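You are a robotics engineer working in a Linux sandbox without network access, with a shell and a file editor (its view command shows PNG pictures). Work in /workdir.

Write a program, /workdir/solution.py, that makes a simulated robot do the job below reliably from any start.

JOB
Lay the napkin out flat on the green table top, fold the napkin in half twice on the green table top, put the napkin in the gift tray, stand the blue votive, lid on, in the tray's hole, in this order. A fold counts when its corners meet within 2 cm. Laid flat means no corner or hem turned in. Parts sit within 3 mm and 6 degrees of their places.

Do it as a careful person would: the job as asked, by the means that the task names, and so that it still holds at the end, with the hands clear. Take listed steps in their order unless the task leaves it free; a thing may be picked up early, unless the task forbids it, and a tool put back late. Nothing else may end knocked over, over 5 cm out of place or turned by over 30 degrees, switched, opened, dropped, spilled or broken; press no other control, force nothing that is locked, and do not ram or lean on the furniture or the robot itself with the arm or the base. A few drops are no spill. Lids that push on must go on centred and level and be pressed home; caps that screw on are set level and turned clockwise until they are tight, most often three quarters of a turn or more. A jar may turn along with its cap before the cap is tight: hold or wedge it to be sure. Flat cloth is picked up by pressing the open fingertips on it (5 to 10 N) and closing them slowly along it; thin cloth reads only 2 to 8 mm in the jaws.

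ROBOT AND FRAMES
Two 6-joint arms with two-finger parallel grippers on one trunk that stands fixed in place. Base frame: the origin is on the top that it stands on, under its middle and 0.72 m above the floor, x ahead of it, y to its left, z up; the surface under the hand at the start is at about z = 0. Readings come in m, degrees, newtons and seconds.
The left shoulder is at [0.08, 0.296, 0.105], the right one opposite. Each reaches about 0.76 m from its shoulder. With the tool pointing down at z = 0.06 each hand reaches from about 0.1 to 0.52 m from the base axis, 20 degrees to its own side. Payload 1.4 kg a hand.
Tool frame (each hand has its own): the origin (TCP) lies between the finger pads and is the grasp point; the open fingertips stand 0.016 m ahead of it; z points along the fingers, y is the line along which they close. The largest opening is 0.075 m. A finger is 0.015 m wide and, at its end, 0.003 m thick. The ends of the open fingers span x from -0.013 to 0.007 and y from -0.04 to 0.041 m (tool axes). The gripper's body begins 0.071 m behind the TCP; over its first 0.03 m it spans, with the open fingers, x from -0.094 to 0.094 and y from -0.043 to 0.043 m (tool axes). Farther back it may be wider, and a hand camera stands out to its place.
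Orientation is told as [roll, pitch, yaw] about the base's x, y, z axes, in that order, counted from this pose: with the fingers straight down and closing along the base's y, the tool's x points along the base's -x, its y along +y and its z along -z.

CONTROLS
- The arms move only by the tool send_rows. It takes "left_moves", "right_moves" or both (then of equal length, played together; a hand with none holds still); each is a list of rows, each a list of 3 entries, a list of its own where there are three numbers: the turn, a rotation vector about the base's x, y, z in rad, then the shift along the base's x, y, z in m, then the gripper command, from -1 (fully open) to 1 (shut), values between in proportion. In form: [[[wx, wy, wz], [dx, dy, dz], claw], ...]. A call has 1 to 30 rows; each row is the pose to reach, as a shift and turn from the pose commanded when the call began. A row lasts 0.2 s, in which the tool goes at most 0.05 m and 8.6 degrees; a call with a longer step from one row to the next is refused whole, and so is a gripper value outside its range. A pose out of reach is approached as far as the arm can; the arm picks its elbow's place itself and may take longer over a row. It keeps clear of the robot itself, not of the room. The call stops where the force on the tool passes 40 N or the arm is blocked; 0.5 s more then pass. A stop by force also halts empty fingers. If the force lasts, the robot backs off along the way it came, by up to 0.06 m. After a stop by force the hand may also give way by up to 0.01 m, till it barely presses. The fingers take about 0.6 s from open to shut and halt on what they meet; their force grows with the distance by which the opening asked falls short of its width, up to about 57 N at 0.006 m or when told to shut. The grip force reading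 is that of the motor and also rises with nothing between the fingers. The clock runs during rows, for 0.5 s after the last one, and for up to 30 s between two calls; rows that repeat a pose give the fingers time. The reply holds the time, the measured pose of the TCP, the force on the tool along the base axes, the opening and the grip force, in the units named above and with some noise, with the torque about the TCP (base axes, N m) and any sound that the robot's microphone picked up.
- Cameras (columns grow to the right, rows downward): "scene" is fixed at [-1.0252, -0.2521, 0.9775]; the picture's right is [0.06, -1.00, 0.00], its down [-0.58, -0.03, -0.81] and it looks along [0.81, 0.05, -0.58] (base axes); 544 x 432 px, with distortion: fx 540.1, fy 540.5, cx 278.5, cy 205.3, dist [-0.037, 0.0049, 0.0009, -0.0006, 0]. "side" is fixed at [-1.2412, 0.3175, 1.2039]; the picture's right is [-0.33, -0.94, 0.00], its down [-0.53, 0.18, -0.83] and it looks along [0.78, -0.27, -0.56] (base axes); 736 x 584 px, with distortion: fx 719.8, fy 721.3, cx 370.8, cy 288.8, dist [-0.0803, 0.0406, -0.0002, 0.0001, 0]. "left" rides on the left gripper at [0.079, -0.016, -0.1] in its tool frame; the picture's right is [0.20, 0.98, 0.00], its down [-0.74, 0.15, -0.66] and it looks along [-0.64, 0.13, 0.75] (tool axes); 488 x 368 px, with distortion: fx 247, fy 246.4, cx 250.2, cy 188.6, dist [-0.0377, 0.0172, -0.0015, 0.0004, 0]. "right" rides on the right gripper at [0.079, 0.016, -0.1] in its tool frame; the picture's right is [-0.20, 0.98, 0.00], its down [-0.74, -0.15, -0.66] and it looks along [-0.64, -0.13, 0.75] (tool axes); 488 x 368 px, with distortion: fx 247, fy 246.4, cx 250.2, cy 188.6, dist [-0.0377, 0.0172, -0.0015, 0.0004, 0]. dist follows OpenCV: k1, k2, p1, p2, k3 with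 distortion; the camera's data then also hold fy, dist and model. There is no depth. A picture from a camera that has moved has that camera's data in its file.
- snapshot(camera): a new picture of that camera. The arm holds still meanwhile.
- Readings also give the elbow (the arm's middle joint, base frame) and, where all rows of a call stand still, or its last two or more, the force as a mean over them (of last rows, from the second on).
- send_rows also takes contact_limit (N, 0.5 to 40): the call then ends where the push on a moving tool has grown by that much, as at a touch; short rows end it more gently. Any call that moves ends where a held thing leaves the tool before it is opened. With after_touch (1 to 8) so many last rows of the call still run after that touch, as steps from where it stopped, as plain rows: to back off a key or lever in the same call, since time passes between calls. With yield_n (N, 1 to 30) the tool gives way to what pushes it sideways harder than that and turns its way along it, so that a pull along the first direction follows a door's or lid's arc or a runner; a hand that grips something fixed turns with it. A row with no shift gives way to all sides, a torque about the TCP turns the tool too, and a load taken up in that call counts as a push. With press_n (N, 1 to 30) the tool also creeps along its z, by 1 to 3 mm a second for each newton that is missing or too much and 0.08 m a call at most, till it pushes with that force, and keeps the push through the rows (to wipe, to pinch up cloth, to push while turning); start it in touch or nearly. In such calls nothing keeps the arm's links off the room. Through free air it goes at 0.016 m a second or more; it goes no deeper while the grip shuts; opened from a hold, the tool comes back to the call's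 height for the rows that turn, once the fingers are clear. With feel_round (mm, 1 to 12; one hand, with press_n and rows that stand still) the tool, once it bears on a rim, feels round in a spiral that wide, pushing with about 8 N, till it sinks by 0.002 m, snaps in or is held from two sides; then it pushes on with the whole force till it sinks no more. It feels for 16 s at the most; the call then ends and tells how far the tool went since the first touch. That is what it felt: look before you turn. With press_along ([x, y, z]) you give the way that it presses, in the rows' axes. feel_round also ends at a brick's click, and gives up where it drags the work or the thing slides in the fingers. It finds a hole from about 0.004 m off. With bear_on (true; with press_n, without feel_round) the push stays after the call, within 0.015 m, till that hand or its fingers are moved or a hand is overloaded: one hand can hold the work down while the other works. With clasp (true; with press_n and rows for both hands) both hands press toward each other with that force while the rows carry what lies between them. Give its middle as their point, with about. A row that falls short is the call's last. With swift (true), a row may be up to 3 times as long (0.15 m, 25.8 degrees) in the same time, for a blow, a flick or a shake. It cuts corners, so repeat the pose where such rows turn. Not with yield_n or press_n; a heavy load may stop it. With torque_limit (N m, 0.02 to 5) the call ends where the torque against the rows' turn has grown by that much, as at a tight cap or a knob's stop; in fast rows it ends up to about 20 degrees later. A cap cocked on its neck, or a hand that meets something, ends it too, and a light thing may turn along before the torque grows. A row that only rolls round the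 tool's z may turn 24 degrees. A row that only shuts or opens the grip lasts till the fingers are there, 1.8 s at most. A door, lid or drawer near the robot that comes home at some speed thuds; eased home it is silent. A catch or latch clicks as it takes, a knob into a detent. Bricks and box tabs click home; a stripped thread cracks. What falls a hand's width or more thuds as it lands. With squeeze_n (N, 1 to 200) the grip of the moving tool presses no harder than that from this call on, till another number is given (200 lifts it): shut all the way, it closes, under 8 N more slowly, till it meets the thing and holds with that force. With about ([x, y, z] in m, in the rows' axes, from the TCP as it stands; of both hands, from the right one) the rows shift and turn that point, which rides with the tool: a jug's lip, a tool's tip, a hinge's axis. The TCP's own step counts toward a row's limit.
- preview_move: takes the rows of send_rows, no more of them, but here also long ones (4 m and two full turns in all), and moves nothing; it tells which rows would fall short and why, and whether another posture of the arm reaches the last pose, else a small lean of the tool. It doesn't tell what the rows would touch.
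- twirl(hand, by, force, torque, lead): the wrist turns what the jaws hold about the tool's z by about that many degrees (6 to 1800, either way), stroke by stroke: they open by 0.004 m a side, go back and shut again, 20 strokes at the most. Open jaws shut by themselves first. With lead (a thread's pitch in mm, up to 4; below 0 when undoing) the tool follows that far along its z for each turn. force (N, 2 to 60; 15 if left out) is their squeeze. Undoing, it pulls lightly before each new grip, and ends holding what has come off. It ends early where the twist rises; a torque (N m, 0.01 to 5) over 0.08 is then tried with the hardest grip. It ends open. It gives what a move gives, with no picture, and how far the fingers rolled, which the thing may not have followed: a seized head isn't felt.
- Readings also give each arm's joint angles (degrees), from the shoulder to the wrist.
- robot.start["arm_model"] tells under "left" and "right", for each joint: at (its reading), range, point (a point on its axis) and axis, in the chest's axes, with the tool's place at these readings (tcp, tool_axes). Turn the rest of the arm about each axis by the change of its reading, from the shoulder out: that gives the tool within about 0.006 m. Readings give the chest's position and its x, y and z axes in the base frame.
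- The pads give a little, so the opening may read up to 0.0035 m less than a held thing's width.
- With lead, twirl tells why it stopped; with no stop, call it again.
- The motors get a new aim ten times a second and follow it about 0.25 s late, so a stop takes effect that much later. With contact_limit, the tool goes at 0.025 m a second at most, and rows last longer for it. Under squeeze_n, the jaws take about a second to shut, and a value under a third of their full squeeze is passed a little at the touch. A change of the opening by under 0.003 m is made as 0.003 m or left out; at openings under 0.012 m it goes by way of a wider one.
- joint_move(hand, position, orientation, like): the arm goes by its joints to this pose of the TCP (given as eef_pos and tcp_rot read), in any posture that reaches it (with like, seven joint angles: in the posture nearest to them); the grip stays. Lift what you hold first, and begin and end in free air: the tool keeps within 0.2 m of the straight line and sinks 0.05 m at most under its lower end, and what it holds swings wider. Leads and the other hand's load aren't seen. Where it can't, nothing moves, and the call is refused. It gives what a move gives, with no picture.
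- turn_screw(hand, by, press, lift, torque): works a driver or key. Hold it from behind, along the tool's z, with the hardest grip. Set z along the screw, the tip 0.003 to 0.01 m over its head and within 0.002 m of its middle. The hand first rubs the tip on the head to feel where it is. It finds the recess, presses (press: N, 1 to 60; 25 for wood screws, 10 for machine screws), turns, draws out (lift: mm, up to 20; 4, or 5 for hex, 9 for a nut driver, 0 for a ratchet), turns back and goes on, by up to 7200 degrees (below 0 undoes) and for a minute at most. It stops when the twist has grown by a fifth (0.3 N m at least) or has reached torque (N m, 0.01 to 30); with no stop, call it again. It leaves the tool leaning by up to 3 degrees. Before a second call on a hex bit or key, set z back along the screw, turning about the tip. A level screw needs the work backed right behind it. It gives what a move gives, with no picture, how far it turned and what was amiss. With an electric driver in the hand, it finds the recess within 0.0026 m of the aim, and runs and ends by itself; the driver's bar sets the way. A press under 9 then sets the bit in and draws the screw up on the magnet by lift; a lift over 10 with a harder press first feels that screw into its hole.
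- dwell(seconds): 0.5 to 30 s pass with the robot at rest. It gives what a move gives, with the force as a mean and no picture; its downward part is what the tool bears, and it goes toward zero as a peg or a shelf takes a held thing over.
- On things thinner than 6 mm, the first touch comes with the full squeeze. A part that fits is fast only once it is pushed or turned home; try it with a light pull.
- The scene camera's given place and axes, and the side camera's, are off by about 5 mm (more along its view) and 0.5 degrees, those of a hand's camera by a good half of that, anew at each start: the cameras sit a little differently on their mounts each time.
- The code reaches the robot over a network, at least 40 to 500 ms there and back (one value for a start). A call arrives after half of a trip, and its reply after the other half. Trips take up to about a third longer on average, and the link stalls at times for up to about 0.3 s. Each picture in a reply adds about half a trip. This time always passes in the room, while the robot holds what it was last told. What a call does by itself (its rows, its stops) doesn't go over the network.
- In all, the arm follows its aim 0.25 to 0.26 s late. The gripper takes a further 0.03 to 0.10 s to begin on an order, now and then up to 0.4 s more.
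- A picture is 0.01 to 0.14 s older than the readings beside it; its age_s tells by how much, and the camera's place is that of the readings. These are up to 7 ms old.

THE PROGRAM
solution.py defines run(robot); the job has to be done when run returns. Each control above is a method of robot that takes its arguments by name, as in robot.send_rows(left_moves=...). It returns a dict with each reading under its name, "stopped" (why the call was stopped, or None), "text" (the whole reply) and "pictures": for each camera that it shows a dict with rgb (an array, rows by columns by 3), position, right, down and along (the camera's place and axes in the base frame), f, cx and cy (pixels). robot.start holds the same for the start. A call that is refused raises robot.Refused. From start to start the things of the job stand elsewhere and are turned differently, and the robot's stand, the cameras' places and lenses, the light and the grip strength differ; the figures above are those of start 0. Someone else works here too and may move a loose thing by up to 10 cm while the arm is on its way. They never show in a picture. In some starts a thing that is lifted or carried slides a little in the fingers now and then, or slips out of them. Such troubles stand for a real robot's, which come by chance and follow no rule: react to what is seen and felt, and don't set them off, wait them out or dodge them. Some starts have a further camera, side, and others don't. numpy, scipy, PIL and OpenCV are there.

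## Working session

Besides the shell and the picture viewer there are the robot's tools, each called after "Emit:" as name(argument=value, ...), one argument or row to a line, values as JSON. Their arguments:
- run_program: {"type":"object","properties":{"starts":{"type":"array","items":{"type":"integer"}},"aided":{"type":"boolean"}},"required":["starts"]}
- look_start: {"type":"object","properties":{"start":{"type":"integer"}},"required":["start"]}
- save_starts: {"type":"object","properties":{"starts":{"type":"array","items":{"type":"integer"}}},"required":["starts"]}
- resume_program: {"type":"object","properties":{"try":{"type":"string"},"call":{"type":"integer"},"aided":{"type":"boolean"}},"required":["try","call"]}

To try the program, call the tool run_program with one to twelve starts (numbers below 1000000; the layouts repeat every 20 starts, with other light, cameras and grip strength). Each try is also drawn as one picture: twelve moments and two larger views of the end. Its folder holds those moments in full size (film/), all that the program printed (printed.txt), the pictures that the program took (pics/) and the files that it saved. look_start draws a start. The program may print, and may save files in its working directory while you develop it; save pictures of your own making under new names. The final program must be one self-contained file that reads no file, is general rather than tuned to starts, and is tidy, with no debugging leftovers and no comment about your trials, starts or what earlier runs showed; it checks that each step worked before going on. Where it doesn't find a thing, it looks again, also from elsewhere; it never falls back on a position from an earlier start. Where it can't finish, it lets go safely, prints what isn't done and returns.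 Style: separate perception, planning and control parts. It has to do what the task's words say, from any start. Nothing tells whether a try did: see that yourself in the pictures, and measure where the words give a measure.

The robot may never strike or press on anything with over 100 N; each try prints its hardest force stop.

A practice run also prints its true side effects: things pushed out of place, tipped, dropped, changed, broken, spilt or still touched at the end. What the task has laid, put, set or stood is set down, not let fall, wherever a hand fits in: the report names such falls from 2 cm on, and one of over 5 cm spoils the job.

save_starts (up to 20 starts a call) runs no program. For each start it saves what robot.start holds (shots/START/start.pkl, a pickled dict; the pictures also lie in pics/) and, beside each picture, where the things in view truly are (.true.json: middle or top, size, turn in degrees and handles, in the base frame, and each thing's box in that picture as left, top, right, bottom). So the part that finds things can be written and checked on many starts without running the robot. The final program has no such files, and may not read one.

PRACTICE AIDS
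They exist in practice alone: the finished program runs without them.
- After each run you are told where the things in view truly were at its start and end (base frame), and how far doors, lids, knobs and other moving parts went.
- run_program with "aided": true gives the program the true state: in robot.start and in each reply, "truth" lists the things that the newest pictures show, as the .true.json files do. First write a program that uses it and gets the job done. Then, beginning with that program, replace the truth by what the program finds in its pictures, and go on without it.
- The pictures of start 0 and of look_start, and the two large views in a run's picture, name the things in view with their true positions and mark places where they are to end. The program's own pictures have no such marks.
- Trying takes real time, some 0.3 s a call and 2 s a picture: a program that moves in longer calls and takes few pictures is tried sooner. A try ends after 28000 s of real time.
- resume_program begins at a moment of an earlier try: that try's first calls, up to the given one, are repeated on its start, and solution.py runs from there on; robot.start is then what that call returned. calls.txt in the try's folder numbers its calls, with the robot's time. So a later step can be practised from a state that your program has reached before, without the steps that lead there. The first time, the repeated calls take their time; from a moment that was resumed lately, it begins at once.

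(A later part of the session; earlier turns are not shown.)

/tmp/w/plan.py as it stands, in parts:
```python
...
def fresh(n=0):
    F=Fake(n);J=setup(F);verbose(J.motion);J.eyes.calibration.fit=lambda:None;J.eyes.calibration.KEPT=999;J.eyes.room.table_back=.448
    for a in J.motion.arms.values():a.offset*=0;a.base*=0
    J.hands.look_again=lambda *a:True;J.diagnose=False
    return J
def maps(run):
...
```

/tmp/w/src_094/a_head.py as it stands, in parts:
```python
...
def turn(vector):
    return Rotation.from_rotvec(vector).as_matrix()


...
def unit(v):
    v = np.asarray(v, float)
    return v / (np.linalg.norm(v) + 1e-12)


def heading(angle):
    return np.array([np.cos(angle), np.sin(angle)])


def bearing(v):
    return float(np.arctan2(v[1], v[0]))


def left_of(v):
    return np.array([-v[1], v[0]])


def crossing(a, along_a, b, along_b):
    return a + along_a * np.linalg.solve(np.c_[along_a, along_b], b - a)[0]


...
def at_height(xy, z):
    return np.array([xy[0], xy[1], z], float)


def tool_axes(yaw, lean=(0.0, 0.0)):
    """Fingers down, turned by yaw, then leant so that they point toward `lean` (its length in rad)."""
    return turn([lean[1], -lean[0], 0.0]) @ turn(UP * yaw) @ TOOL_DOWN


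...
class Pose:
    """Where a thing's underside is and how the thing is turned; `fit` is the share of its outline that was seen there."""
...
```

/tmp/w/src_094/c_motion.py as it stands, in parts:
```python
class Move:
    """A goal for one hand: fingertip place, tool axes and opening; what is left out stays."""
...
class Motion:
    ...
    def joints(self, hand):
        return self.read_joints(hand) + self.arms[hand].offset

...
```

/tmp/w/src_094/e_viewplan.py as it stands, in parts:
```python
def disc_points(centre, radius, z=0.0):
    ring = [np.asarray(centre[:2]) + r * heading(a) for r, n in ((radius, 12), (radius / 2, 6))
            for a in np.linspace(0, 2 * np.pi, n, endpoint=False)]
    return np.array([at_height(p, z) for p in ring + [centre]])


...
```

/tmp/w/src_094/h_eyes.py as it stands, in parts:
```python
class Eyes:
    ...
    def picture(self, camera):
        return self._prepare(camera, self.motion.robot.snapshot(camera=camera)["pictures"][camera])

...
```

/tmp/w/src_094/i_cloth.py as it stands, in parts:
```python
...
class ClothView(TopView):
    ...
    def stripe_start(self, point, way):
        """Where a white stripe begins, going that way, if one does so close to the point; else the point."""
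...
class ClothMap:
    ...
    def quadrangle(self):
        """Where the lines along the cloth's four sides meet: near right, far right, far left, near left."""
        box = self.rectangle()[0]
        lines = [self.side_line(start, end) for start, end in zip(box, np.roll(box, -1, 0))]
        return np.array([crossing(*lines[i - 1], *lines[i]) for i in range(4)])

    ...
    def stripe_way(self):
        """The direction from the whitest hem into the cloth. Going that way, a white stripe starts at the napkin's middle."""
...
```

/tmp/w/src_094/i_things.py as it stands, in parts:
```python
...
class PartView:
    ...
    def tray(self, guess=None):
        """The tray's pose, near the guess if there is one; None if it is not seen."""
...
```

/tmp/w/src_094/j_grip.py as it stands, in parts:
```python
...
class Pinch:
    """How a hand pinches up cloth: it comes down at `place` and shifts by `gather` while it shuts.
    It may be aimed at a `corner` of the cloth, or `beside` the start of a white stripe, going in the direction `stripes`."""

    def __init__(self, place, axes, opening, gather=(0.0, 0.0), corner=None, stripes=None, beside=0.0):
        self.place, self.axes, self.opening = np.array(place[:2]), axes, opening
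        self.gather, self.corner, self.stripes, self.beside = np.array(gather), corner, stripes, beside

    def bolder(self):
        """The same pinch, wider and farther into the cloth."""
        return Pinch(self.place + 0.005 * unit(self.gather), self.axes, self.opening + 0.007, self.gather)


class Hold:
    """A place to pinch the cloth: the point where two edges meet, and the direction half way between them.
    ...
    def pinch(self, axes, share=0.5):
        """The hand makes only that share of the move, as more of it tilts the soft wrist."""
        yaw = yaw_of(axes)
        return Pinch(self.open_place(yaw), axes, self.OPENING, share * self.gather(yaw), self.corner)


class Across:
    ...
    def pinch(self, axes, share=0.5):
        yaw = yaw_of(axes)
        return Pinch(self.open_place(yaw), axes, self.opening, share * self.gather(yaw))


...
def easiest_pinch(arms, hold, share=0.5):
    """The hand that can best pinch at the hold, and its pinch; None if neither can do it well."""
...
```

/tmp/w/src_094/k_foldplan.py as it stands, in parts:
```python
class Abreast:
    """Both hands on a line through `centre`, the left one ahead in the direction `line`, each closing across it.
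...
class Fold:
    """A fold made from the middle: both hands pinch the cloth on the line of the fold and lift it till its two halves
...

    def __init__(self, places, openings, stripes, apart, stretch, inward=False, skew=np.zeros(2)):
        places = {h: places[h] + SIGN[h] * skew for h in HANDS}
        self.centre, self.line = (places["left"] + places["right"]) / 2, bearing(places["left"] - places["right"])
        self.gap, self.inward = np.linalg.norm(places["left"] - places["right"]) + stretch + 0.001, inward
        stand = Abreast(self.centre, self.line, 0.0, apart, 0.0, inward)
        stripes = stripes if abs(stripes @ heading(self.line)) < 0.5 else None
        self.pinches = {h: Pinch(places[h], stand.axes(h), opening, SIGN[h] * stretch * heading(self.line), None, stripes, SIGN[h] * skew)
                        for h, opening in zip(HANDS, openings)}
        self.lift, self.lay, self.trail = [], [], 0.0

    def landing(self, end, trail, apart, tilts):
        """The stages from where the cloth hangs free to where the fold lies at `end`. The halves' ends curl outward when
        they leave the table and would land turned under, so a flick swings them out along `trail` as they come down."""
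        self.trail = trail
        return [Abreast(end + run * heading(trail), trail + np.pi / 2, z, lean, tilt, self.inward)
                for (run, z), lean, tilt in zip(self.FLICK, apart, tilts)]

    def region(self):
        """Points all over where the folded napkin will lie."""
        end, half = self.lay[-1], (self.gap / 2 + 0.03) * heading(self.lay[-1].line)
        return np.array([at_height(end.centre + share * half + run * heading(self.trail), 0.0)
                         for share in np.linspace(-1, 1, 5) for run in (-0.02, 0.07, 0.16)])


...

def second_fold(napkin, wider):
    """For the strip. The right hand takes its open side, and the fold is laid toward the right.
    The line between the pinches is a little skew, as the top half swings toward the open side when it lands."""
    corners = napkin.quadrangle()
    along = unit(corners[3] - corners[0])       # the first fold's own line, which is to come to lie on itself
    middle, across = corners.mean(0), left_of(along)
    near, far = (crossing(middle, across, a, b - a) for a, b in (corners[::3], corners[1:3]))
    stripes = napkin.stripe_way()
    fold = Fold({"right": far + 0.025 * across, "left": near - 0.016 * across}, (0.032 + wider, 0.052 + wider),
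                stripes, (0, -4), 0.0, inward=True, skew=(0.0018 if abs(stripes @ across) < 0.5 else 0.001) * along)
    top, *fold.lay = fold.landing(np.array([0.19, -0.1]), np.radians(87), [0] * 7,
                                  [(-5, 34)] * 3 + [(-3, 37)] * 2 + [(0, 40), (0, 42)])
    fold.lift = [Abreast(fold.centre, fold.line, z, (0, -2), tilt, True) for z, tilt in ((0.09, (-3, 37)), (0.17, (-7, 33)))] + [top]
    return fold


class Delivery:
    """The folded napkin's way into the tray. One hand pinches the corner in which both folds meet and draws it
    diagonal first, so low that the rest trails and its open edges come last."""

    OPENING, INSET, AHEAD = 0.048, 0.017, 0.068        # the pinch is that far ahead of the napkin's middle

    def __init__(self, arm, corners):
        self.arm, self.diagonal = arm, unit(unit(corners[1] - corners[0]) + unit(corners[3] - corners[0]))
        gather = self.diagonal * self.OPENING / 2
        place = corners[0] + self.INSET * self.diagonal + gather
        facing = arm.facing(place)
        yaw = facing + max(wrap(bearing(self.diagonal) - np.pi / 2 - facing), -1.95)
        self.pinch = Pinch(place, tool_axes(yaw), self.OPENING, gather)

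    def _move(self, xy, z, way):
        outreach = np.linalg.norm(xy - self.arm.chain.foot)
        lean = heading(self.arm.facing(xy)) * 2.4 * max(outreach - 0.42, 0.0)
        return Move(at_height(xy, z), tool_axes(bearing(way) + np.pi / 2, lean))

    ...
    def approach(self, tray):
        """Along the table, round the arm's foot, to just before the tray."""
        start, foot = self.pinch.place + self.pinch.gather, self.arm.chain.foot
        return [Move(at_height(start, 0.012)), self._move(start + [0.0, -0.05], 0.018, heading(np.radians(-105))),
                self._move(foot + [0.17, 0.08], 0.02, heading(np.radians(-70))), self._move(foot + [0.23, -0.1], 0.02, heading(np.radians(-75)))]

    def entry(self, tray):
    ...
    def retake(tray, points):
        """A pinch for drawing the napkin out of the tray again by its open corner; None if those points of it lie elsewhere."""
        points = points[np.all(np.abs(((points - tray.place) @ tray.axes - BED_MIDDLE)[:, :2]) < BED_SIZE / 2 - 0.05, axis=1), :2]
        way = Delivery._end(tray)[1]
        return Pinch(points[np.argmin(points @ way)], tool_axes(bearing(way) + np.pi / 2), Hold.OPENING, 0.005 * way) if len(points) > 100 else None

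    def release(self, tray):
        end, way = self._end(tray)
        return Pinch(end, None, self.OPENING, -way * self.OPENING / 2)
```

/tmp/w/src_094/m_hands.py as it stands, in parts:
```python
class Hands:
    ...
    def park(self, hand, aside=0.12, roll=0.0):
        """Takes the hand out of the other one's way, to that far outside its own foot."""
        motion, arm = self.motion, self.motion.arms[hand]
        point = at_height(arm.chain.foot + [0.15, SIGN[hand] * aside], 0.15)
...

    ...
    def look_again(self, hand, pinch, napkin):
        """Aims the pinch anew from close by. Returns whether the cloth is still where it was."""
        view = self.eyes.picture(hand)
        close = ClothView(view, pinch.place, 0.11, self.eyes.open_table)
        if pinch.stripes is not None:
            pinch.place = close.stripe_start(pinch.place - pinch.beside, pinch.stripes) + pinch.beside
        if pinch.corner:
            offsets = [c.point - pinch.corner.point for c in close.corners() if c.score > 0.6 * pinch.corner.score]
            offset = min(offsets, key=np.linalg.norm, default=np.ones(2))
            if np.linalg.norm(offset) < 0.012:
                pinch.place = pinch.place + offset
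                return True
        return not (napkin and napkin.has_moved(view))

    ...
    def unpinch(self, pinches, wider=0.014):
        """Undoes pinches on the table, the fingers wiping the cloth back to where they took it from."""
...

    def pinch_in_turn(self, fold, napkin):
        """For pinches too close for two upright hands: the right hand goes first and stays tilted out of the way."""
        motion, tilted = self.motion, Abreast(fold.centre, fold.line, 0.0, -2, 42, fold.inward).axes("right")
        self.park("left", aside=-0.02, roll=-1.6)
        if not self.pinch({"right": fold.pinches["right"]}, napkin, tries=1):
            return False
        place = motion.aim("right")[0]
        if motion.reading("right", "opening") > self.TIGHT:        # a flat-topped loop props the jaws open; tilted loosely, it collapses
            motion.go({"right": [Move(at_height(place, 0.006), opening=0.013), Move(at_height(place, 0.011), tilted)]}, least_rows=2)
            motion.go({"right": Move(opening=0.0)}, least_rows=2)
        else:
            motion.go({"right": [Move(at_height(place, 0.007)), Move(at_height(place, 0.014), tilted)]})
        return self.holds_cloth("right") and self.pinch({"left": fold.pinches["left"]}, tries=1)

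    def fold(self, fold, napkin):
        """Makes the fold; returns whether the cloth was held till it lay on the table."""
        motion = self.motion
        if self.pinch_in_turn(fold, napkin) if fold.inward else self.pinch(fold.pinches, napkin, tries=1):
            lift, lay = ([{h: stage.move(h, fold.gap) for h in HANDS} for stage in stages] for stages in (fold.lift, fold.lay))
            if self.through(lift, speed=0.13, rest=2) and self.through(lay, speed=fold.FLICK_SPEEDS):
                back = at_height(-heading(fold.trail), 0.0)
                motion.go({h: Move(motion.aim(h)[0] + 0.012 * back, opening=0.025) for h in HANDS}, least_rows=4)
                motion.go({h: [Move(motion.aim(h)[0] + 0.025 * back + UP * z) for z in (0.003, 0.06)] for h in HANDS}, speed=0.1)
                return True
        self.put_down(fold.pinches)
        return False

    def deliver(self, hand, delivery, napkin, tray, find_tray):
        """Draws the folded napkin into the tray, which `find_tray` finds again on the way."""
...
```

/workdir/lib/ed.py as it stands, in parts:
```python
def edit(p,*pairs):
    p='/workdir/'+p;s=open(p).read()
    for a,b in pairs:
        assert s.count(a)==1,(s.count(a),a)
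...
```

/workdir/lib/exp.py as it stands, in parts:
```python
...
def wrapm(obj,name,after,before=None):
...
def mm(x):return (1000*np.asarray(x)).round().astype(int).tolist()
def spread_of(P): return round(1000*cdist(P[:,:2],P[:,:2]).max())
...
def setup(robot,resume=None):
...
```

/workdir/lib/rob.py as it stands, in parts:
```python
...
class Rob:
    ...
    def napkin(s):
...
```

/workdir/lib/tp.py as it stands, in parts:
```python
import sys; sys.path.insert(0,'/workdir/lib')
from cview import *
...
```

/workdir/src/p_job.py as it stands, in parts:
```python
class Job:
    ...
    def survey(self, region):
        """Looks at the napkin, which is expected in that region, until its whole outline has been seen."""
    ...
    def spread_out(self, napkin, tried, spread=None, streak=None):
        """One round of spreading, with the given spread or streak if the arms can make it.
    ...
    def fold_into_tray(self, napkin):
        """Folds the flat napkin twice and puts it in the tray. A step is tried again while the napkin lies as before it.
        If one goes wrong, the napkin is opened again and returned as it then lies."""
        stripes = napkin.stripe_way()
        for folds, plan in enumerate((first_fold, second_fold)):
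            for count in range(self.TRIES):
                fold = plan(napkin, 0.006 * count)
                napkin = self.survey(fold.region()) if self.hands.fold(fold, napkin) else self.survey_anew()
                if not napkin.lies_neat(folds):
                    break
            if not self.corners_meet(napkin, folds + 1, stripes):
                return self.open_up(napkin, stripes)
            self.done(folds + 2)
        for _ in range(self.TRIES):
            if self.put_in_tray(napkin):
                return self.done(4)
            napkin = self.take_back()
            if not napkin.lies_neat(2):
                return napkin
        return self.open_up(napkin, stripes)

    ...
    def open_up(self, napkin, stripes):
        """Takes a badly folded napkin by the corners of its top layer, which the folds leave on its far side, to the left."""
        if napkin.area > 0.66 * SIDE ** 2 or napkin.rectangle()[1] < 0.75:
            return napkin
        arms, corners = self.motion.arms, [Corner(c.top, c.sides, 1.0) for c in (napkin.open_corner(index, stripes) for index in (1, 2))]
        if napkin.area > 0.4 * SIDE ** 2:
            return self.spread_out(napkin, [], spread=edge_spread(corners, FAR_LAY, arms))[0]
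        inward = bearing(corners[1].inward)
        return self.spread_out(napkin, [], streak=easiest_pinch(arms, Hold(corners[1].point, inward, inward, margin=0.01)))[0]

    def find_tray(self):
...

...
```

```bash
cd /workdir; cat > /tmp/w/e1.py <<'EOF'
import sys;sys.path.insert(0,'/workdir/lib')
from ed import edit
s=open('/workdir/src/k_foldplan.py').read()
a=s.index('def second_fold');b=s.index('    def _move(self')
s=s[:a]+'''def second_fold(napkin, wider):
    """For the strip. The left hand takes its open side, and the fold is laid toward the left, its open corner toward the tray."""
    corners = napkin.quadrangle()
    along = unit(corners[3] - corners[0])       # the first fold's own line, which is to come to lie on itself
    middle, across = corners.mean(0), left_of(along)
    near, far = (crossing(middle, across, a, b - a) for a, b in (corners[::3], corners[1:3]))
    fold = Fold({"left": far + 0.025 * across, "right": near - 0.016 * across}, (0.052 + wider, 0.032 + wider),
                napkin.stripe_way(), (-4, 0), 0.0, inward=True)
    top, *fold.lay = fold.landing(np.array([0.19, 0.1]), np.radians(-87), [0] * 7,
                                  [(34, -5)] * 3 + [(37, -3)] * 2 + [(40, 0), (42, 0)])
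    fold.lift = [Abreast(fold.centre, fold.line, z, (-2, 0), tilt, True) for z, tilt in ((0.09, (37, -3)), (0.17, (33, -7)))] + [top]
    return fold


class Delivery:
    """The folded napkin's way into the tray. One hand pinches all layers at the open corner, so that the corners stay together,
    and draws it diagonal first, so low that the rest trails. The finger next to the corner stands still in pinching and letting go."""

    OPENING, INSET = 0.07, 0.026
    AHEAD = SIDE / 8 ** 0.5 - INSET        # of the napkin's middle

    def __init__(self, corners):
        way = unit(unit(corners[1] - corners[0]) + unit(corners[1] - corners[2]))
        gather = way * self.OPENING / 2
        self.pinch = Pinch(corners[1] - self.INSET * way - gather, tool_axes(bearing(way) + np.pi / 2), self.OPENING, gather)

'''+s[b:]
open('/workdir/src/k_foldplan.py','w').write(s)
edit('src/k_foldplan.py',
('''    def __init__(self, corners):
        way =''','''    def __init__(self, arm, corners):
        self.arm, way = arm,'''),
('''        return [Move(at_height(start, 0.012)), self._move(start + [0.0, -0.05], 0.018, heading(np.radians(-105))),
                self._move(foot + [0.17, 0.08], 0.02, heading(np.radians(-70))), self._move(foot + [0.23, -0.1], 0.02, heading(np.radians(-75)))]
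''','''        return [Move(at_height(start, 0.012)), self._move(start + [0.025, -0.05], 0.018, heading(np.radians(-60))),
                self._move(foot + [0.225, 0.08], 0.02, heading(np.radians(-80))), self._move(foot + [0.23, -0.1], 0.02, heading(np.radians(-85)))]
'''),
('''        return Pinch(end, None, self.OPENING, -way * self.OPENING / 2)''','''        return Pinch(end, None, self.OPENING, way * self.OPENING / 2)'''),
('''        return Pinch(points[np.argmin(points @ way)], tool_axes(bearing(way) + np.pi / 2), Hold.OPENING, 0.005 * way)''','''        return Pinch(points[np.argmax(points @ way)], tool_axes(bearing(way) + np.pi / 2), Hold.OPENING, -0.005 * way)'''),
('''    def __init__(self, places, openings, stripes, apart, stretch, inward=False, skew=np.zeros(2)):
        places = {h: places[h] + SIGN[h] * skew for h in HANDS}
''','''    def __init__(self, places, openings, stripes, apart, stretch, inward=False):
'''),
(', None, stripes, SIGN[h] * skew)',', None, stripes)'),
('''    stripes = napkin.stripe_way()
    fold = Fold({h: places[h] - SIGN[h] * 0.018 * across for h in HANDS}, [0.032 + wider] * 2, stripes, 7, 0.007,
                skew=(0.0012 if abs(stripes @ across) < 0.5 else 0.0) * left_of(across))
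''','''    fold = Fold({h: places[h] - SIGN[h] * 0.018 * across for h in HANDS}, [0.032 + wider] * 2, napkin.stripe_way(), 7, 0.007)
'''))
edit('src/j_grip.py',
('or `beside` the start of a white stripe','or at the start of a white stripe'),
(', stripes=None, beside=0.0):',', stripes=None):'),
('self.gather, self.corner, self.stripes, self.beside = np.array(gather), corner, stripes, beside','self.gather, self.corner, self.stripes = np.array(gather), corner, stripes'))
edit('src/m_hands.py',
('close.stripe_start(pinch.place - pinch.beside, pinch.stripes) + pinch.beside','close.stripe_start(pinch.place, pinch.stripes)'))
s=open('/workdir/src/m_hands.py').read()
a=s.index('    def pinch_in_turn');b=s.index('    def fold(self')
t=s[a:b].replace('right','RIGHT').replace('left','right').replace('RIGHT','left').replace('roll=-1.6','roll=1.6').replace('upleft','upright')
open('/workdir/src/m_hands.py','w').write(s[:a]+t+s[b:]);print(t)
edit('src/p_job.py',
('''which the folds leave on its far side, to the left."""''','''which the folds leave on its far side, to the right."""'''),
('''        inward = bearing(corners[1].inward)
        return self.spread_out(napkin, [], streak=easiest_pinch(arms, Hold(corners[1].point, inward''','''        inward = bearing(corners[0].inward)
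        return self.spread_out(napkin, [], streak=easiest_pinch(arms, Hold(corners[0].point, inward'''))
EOF
python3 /tmp/w/e1.py; cat > solution.py <<'EOF'
import sys; sys.path.insert(0,'/workdir/lib')
from x import *
def run(robot):
    J=setup(robot,resume='093_start166');J.diagnose=False;m=J.motion;e=J.eyes;H=J.hands
    e.scene=e.picture('scene')
    def tr(tag,cam=Rr):
        e.tag=tag;e.picture(cam);Q=np.array(J.K['kin']['own_corners']);e.tag='close'
        log('TR',tag,J.clock(),'spread',spread_of(Q),mm(Q.mean(0)),mm(Q-[*Q.mean(0)[:2],0]),'tip',mm(m.tip(Rr)[0]),m.reply['right_opening']);return Q[:,:2]-Q.mean(0)[:2]
    M=J.survey(disc_points([.21,0],.17))
    fold=second_fold(M,0);H.fold(fold,M);M=J.survey(fold.region());H.park(L)
    arm=m.arms[Rr];res=[]
    def mk(v,M):
        Delivery.OPENING,Delivery.INSET=v;Delivery.AHEAD=SIDE/8**.5-max(v[1],.01);return Delivery(arm,M.quadrangle())
    V=[(.07,.026),(.06,-.008)]
    for v in V:
        d=mk(v,M);A=tr('before');H.pinch({Rr:d.pinch},None,tries=1);tr('pinched')
        way=unit(d.pinch.gather);s=d.pinch.place+d.pinch.gather
        m.go({Rr:[Move(at_height(s,.012)),Move(at_height(s+[.015,-.05],.05)),Move(at_height(s+[.015,-.07],.014))]},speed=.12,rest=1);tr('dragged')
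        H.unpinch({Rr:Pinch(s,None,v[0],way*v[0]/2)},wider=.004);M=J.survey(M.region()+[0,-.06,0]);B=tr('released');res.append(np.abs(A-B).max());H.park(L)
    J.find_tray();d=mk(V[int(np.argmin(res))],M);log('BEST',res)
    go=H.unpinch;wrapm(H,'unpinch',None,lambda *a,**k:tr('entered'))
    H.deliver(Rr,d,None,J.tray,lambda:(tr('approached'),J.tray)[1]);J.find_tray();tr('tray')
EOF
cat > /tmp/w/t.py <<'EOF'
import sys;sys.path.insert(0,'/tmp/w')
from plan import *
open('log.txt','w')
MS=dict(maps('093_start166'));J=fresh();m=J.motion;H=J.hands
f=second_fold(MS['s3'],0);print(H.fold(f,None))
d=Delivery(m.arms[Rr],np.array([[.12,-.04],[.28,-.04],[.28,.12],[.12,.12]]));H.park(L);tray=Pose(np.array([.21,-.67,0]),turn(UP*np.pi/2))
wrapm(m,'go',lambda r,*a,**k:log('   at',mm(m.tip(Rr)[0]),np.degrees(m.joints(Rr)).round(),r))
print(H.deliver(Rr,d,None,tray,lambda:tray),mm(m.tip(Rr)[0]))
print(''.join(l for l in open('log.txt') if 'down' not in l))
EOF
python3 /tmp/w/t.py | cut -c1-170; sed -n 51,55p runs/093_start166/calls.txt
```

```text
    def pinch_in_turn(self, fold, napkin):
        """For pinches too close for two upright hands: the left hand goes first and stays tilted out of the way."""
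        motion, tilted = self.motion, Abreast(fold.centre, fold.line, 0.0, -2, 42, fold.inward).axes("left")
        self.park("right", aside=-0.02, roll=1.6)
        if not self.pinch({"left": fold.pinches["left"]}, napkin, tries=1):
            return False
        place = motion.aim("left")[0]
        if motion.reading("left", "opening") > self.TIGHT:        # a flat-topped loop props the jaws open; tilted loosely, it collapses
            motion.go({"left": [Move(at_height(place, 0.006), opening=0.013), Move(at_height(place, 0.011), tilted)]}, least_rows=2)
            motion.go({"left": Move(opening=0.0)}, least_rows=2)
        else:
            motion.go({"left": [Move(at_height(place, 0.007)), Move(at_height(place, 0.014), tilted)]})
        return self.holds_cloth("left") and self.pinch({"right": fold.pinches["right"]}, tries=1)


True
True [177, -740, 15]
FOLD t0 #0
   pinch l t12 #5 [262, 0] lean -4 yaw 1 tip [264, 0, 6] 0.0015 tilt 0.0 OK
   pinch r t23 #10 [146, -2] lean 0 yaw -179 tip [146, -2, 6] 0.0015 tilt -0.1 OK
 fold done True t32 #14
DELIVER t36 #15
   at [237, 3, 18] [58. 29. 89. 62. 90. 13.] None
   at [237, 3, 6] [58. 30. 91. 60. 90. 13.] None
   pinch r t46 #19 [237, 3] lean 0 yaw 45 tip [262, -22, 6] 0.0015 tilt -0.0 OK
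   at [290, -400, 20] [-24.  -6. 130.  42.  83. -28.] None
   at [150, -767, 15] [-76.  51.  53.  69.  90. -31.] None
 deliver done True t60 #22

51 104.9 s snapshot
52 107.6 s send_rows
53 107.7 s snapshot
54 111.8 s send_rows
55 117.4 s send_rows
```

Emit:
resume_program(
  try="093_start166",
  call=53,
  aided=true,
)

```text
start 166: the program ran to its end; ended at 256 s after 81 calls; force stops 0; side effects: none; picture: runs/095_start166/film.png
truly, at the start (base frame, m): napkin middle [0.142, -0.024, 0.018], its own corners [[0.116, 0.065, 0.001], [0.2, 0.022, 0.005], [0.154, -0.085, 0.029], [0.155, 0.017, 0.035]], 23% lying open; green table top top [0.199, -0.32, 0.0], turned 90.0 degrees; gift tray top [0.21, -0.707, 0.005], turned 90.0 degrees; votive candle middle [0.027, -0.549, 0.027], turned 21.0 degrees; votive lid middle [0.014, -0.653, 0.015], turned 82.0 degrees; gift tray middle [0.21, -0.67, 0.014], turned -90.0 degrees; door lever middle [0.472, 0.561, 0.301], turned to -0.0 degrees (shut 0.0, open 40.0)
truly, at the end (base frame, m): napkin middle [0.226, -0.699, 0.017], its own corners [[0.312, -0.629, 0.031], [0.201, -0.709, 0.009], [0.218, -0.72, 0.012], [0.146, -0.758, 0.011]], 26% lying open; green table top top [0.199, -0.32, 0.0], turned 90.0 degrees; gift tray top [0.21, -0.707, 0.005], turned 90.0 degrees; votive candle middle [0.027, -0.549, 0.027], turned 21.0 degrees; votive lid middle [0.014, -0.653, 0.015], turned 82.0 degrees; door lever middle [0.472, 0.561, 0.301], turned to -0.0 degrees (shut 0.0, open 40.0); gift tray middle [0.21, -0.67, 0.014], turned -90.0 degrees
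truly, parts that move: door lever turns from 0 (shut) to 40 (open) degrees: -0 at the start, -0 to -0 on the way, -0 at the end
```

```bash
cd /workdir; grep -v "down\|SURVEY" runs/095*/log.txt | cut -c1-200
```

```text
    true [[282, 160, 11], [284, 155, 1], [289, -159, 2], [284, -152, 3]] [11, 314, 9, 312] 319
FOLD t122 #7
   pinch l t136 #13 [261, 0] lean -4 yaw 1 tip [261, 2, 3] 0.0056 tilt -0.2 OK
   pinch r t149 #20 [145, -1] lean 0 yaw -179 tip [148, -2, 5] 0.002 tilt -0.8 OK
 fold done True t157 #24
    true [[277, -29, 1], [272, -37, 2], [279, -38, 2], [274, -27, 4]] [9, 7, 12, 5] 12
TR before t167 #31 spread 12 [276, -33, 2] [[2, 4, 1], [-4, -4, 2], [4, -5, 2], [-2, 6, 4]] tip [139, 53, 125] 0.0752
   pinch r t177 #36 [234, 0] lean 0 yaw 46 tip [255, -24, 4] 0.0032 tilt 0.9 OK
TR pinched t177 #37 spread 11 [270, -31, 2] [[1, 4, 0], [-4, -4, 1], [4, -5, 2], [-1, 5, 4]] tip [255, -24, 4] 0.0032
TR dragged t179 #39 spread 28 [299, -101, 3] [[19, 3, 1], [-4, -5, 2], [-6, -3, 3], [-9, 4, 6]] tip [275, -93, 10] 0.0032
    true [[275, -110, 1], [253, -108, 2], [256, -111, 3], [259, -98, 4]] [22, 4, 13, 20] 22
TR released t188 #44 spread 22 [261, -107, 2] [[14, -3, 1], [-8, -1, 2], [-5, -4, 3], [-2, 9, 4]] tip [230, -105, 183] 0.074
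TR before t192 #46 spread 22 [261, -107, 2] [[14, -3, 1], [-8, -1, 2], [-5, -4, 3], [-2, 9, 4]] tip [230, -105, 183] 0.074
   pinch r t201 #51 [255, -89] lean 0 yaw 27 tip [263, -108, 3] 0.0032 tilt -0.2 OK
TR pinched t201 #52 spread 44 [263, -116, 7] [[26, -17, 5], [-14, 2, 4], [-10, 4, 2], [-3, 9, 16]] tip [263, -108, 3] 0.0032
TR dragged t203 #54 spread 51 [279, -199, 10] [[19, -32, 1], [-10, 8, 10], [-6, 9, 8], [-1, 15, 23]] tip [283, -185, 11] 0.0032
    true [[269, -209, 1], [253, -187, 3], [261, -191, 1], [256, -182, 17]] [27, 9, 19, 34] 30
TR released t211 #59 spread 30 [260, -192, 6] [[9, -17, 1], [-7, 5, 3], [1, 1, 1], [-4, 10, 17]] tip [245, -184, 138] 0.0736
   found tray t220 #63 [206, -673, 0] tip [163, -667, 286] 0.0736 lid [14, -653, 15] 0 dle [27, -549, 27] 0
BEST [np.float64(0.012749999999999984), np.float64(0.013500000000000026)]
DELIVER t220 #63
   pinch r t232 #68 [259, -147] lean 0 yaw 2 tip [261, -175, 5] 0.0032 tilt 0.5 OK
TR approached t236 #70 spread 42 [293, -420, 4] [[5, -25, 1], [-7, 15, 1], [7, 0, 1], [-4, 9, 14]] tip [290, -400, 18] 0.0032
TR entered t242 #72 spread 224 [197, -729, 14] [[116, 100, 31], [-38, -22, 10], [-20, -34, 7], [-57, -43, 6]] tip [147, -765, 15] 0.0032
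 deliver done True t246 #73
   found tray t256 #80 [206, -673, -6] tip [20, -519, 324] 0.0744 lid [14, -653, 15] 0 dle [27, -549, 27] 0
TR tray t256 #81 spread 210 [219, -704, 16] [[93, 75, 31], [-18, -5, 9], [-1, -16, 12], [-73, -54, 11]] tip [20, -519, 324] 0.0744
```

```bash
cd /workdir; ls; wc -l src/*.py; cat src/k_foldplan.py
```

```text
data
lib
pics
runs
shots
solution.py
src
start0
view
    99 src/a_head.py
   254 src/b_kin.py
   210 src/c_motion.py
    82 src/d_camera.py
    46 src/e_viewplan.py
   107 src/f_colour.py
   123 src/g_calib.py
    58 src/h_eyes.py
   376 src/i_cloth.py
   181 src/i_things.py
   145 src/j_grip.py
   273 src/k_flatplan.py
   123 src/k_foldplan.py
    40 src/k_partplan.py
   208 src/m_hands.py
   144 src/n_parts.py
   242 src/p_job.py
  2711 total
class Abreast:
    """Both hands on a line through `centre`, the left one ahead in the direction `line`, each closing across it.
    They lean `apart` (left, right), and `tilt` (left, right) makes the fingers point to the right of the line.
    With their cameras turned `inward`, hands that differ in tilt can be close together without leaning apart."""

    def __init__(self, centre, line, z, apart=0.0, tilt=0.0, inward=False):
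        self.centre, self.line, self.z, self.inward = np.array(centre), line, z, inward
        self.apart, self.tilt = (dict(zip(HANDS, np.radians(np.broadcast_to(x, 2)))) for x in (apart, tilt))

    def axes(self, hand):
        along = at_height(heading(self.line), 0.0)
        yaw = self.line - np.pi * ((hand == "left") != self.inward)
        return turn(-self.tilt[hand] * along) @ turn(SIGN[hand] * self.apart[hand] * np.cross(UP, along)) @ tool_axes(yaw)

    def move(self, hand, gap):
        return Move(at_height(self.centre + SIGN[hand] * gap / 2 * heading(self.line), self.z), self.axes(hand))


class Fold:
    """A fold made from the middle: both hands pinch the cloth on the line of the fold and lift it till its two halves
    hang side by side (`lift`), then draw it down onto the table (`lay`). The half on the trailing side ends on top."""

    FLICK = (0.02, 0.172), (0.144, 0.168), (0.214, 0.168), (0.123, 0.082), (0.06, 0.035), (0.022, 0.026), (0.0, 0.013)
    FLICK_SPEEDS = [0.69] * 4 + [0.15] * 2

    def __init__(self, places, openings, stripes, apart, stretch, inward=False):
        self.centre, self.line = (places["left"] + places["right"]) / 2, bearing(places["left"] - places["right"])
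        self.gap, self.inward = np.linalg.norm(places["left"] - places["right"]) + stretch + 0.001, inward
        stand = Abreast(self.centre, self.line, 0.0, apart, 0.0, inward)
        stripes = stripes if abs(stripes @ heading(self.line)) < 0.5 else None
        self.pinches = {h: Pinch(places[h], stand.axes(h), opening, SIGN[h] * stretch * heading(self.line), None, stripes)
                        for h, opening in zip(HANDS, openings)}
        self.lift, self.lay, self.trail = [], [], 0.0

    def landing(self, end, trail, apart, tilts):
        """The stages from where the cloth hangs free to where the fold lies at `end`. The halves' ends curl outward when
        they leave the table and would land turned under, so a flick swings them out along `trail` as they come down."""
        self.trail = trail
        return [Abreast(end + run * heading(trail), trail + np.pi / 2, z, lean, tilt, self.inward)
                for (run, z), lean, tilt in zip(self.FLICK, apart, tilts)]

    def region(self):
        """Points all over where the folded napkin will lie."""
        end, half = self.lay[-1], (self.gap / 2 + 0.03) * heading(self.lay[-1].line)
        return np.array([at_height(end.centre + share * half + run * heading(self.trail), 0.0)
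                         for share in np.linspace(-1, 1, 5) for run in (-0.02, 0.07, 0.16)])


def first_fold(napkin, wider):
    """For the flat napkin, with pinches that much wider than the least. The strip is laid with its open side away from the robot."""
    corners, places = napkin.quadrangle(), {}
    for hand, near, far in (("right", *corners[:2]), ("left", *corners[:1:-1])):
        hidden = SIDE - np.linalg.norm(near - far)       # in ripples; the larger ones lie in the near half
        places[hand] = far + unit(near - far) * (SIDE / 2 - 0.1 * hidden - 0.4 * min(hidden, 0.007))
    across = unit(places["left"] - places["right"])
    fold = Fold({h: places[h] - SIGN[h] * 0.018 * across for h in HANDS}, [0.032 + wider] * 2, napkin.stripe_way(), 7, 0.007)
    top, *fold.lay = fold.landing(np.array([0.138, 0.0]), 0.0, (14, 14, 14, 12, 9, 7, 4), (10, 25, 38, 18, 5, 3, -2))
    fold.lift = [Abreast(fold.centre, fold.line, z, apart, tilt) for z, apart, tilt in ((0.1, 10, 0), (0.172, 14, 12))] + [top]
    return fold


def second_fold(napkin, wider):
    """For the strip. The left hand takes its open side, and the fold is laid toward the left, its open corner toward the tray."""
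    corners = napkin.quadrangle()
    along = unit(corners[3] - corners[0])       # the first fold's own line, which is to come to lie on itself
    middle, across = corners.mean(0), left_of(along)
    near, far = (crossing(middle, across, a, b - a) for a, b in (corners[::3], corners[1:3]))
    fold = Fold({"left": far + 0.025 * across, "right": near - 0.016 * across}, (0.052 + wider, 0.032 + wider),
                napkin.stripe_way(), (-4, 0), 0.0, inward=True)
    top, *fold.lay = fold.landing(np.array([0.19, 0.1]), np.radians(-87), [0] * 7,
                                  [(34, -5)] * 3 + [(37, -3)] * 2 + [(40, 0), (42, 0)])
    fold.lift = [Abreast(fold.centre, fold.line, z, (-2, 0), tilt, True) for z, tilt in ((0.09, (37, -3)), (0.17, (33, -7)))] + [top]
    return fold


class Delivery:
    """The folded napkin's way into the tray. One hand pinches all layers at the open corner, so that the corners stay together,
    and draws it diagonal first, so low that the rest trails. The finger next to the corner stands still in pinching and letting go."""

    OPENING, INSET = 0.07, 0.026
    AHEAD = SIDE / 8 ** 0.5 - INSET        # of the napkin's middle

    def __init__(self, arm, corners):
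        self.arm, way = arm, unit(unit(corners[1] - corners[0]) + unit(corners[1] - corners[2]))
        gather = way * self.OPENING / 2
        self.pinch = Pinch(corners[1] - self.INSET * way - gather, tool_axes(bearing(way) + np.pi / 2), self.OPENING, gather)

    def _move(self, xy, z, way):
        outreach = np.linalg.norm(xy - self.arm.chain.foot)
        lean = heading(self.arm.facing(xy)) * 2.4 * max(outreach - 0.42, 0.0)
        return Move(at_height(xy, z), tool_axes(bearing(way) + np.pi / 2, lean))

    @staticmethod
    def _end(tray):
        """Where the pinch is to end, and the direction of the compartment's diagonal toward the robot."""
        ahead = -tray.axes[:2, 0]
        way = unit(ahead - left_of(ahead))
        return tray.at(BED_MIDDLE)[:2] + Delivery.AHEAD * way, way

    def approach(self, tray):
        """Along the table, round the arm's foot, to just before the tray."""
        start, foot = self.pinch.place + self.pinch.gather, self.arm.chain.foot
        return [Move(at_height(start, 0.012)), self._move(start + [0.025, -0.05], 0.018, heading(np.radians(-60))),
                self._move(foot + [0.225, 0.08], 0.02, heading(np.radians(-80))), self._move(foot + [0.23, -0.1], 0.02, heading(np.radians(-85)))]

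    def entry(self, tray):
        """Up over the tray's far corner, along the diagonal and down into the compartment."""
        end, way = self._end(tray)
        corner = end - 0.22 * way
        before = corner - 0.1 * heading(bearing(way) + np.radians(53))
        return [self._move(before, 0.05, corner - before), self._move(corner, 0.055, heading(bearing(way) + np.radians(25)))] + [
            self._move(end - run * way, z, way) for run, z in ((0.15, 0.055), (0.08, 0.045), (0.02, 0.025), (0.0, 0.015))]

    @staticmethod
    def retake(tray, points):
        """A pinch for drawing the napkin out of the tray again by its open corner; None if those points of it lie elsewhere."""
        points = points[np.all(np.abs(((points - tray.place) @ tray.axes - BED_MIDDLE)[:, :2]) < BED_SIZE / 2 - 0.05, axis=1), :2]
        way = Delivery._end(tray)[1]
        return Pinch(points[np.argmax(points @ way)], tool_axes(bearing(way) + np.pi / 2), Hold.OPENING, -0.005 * way) if len(points) > 100 else None

    def release(self, tray):
        end, way = self._end(tray)
        return Pinch(end, None, self.OPENING, way * self.OPENING / 2)
```

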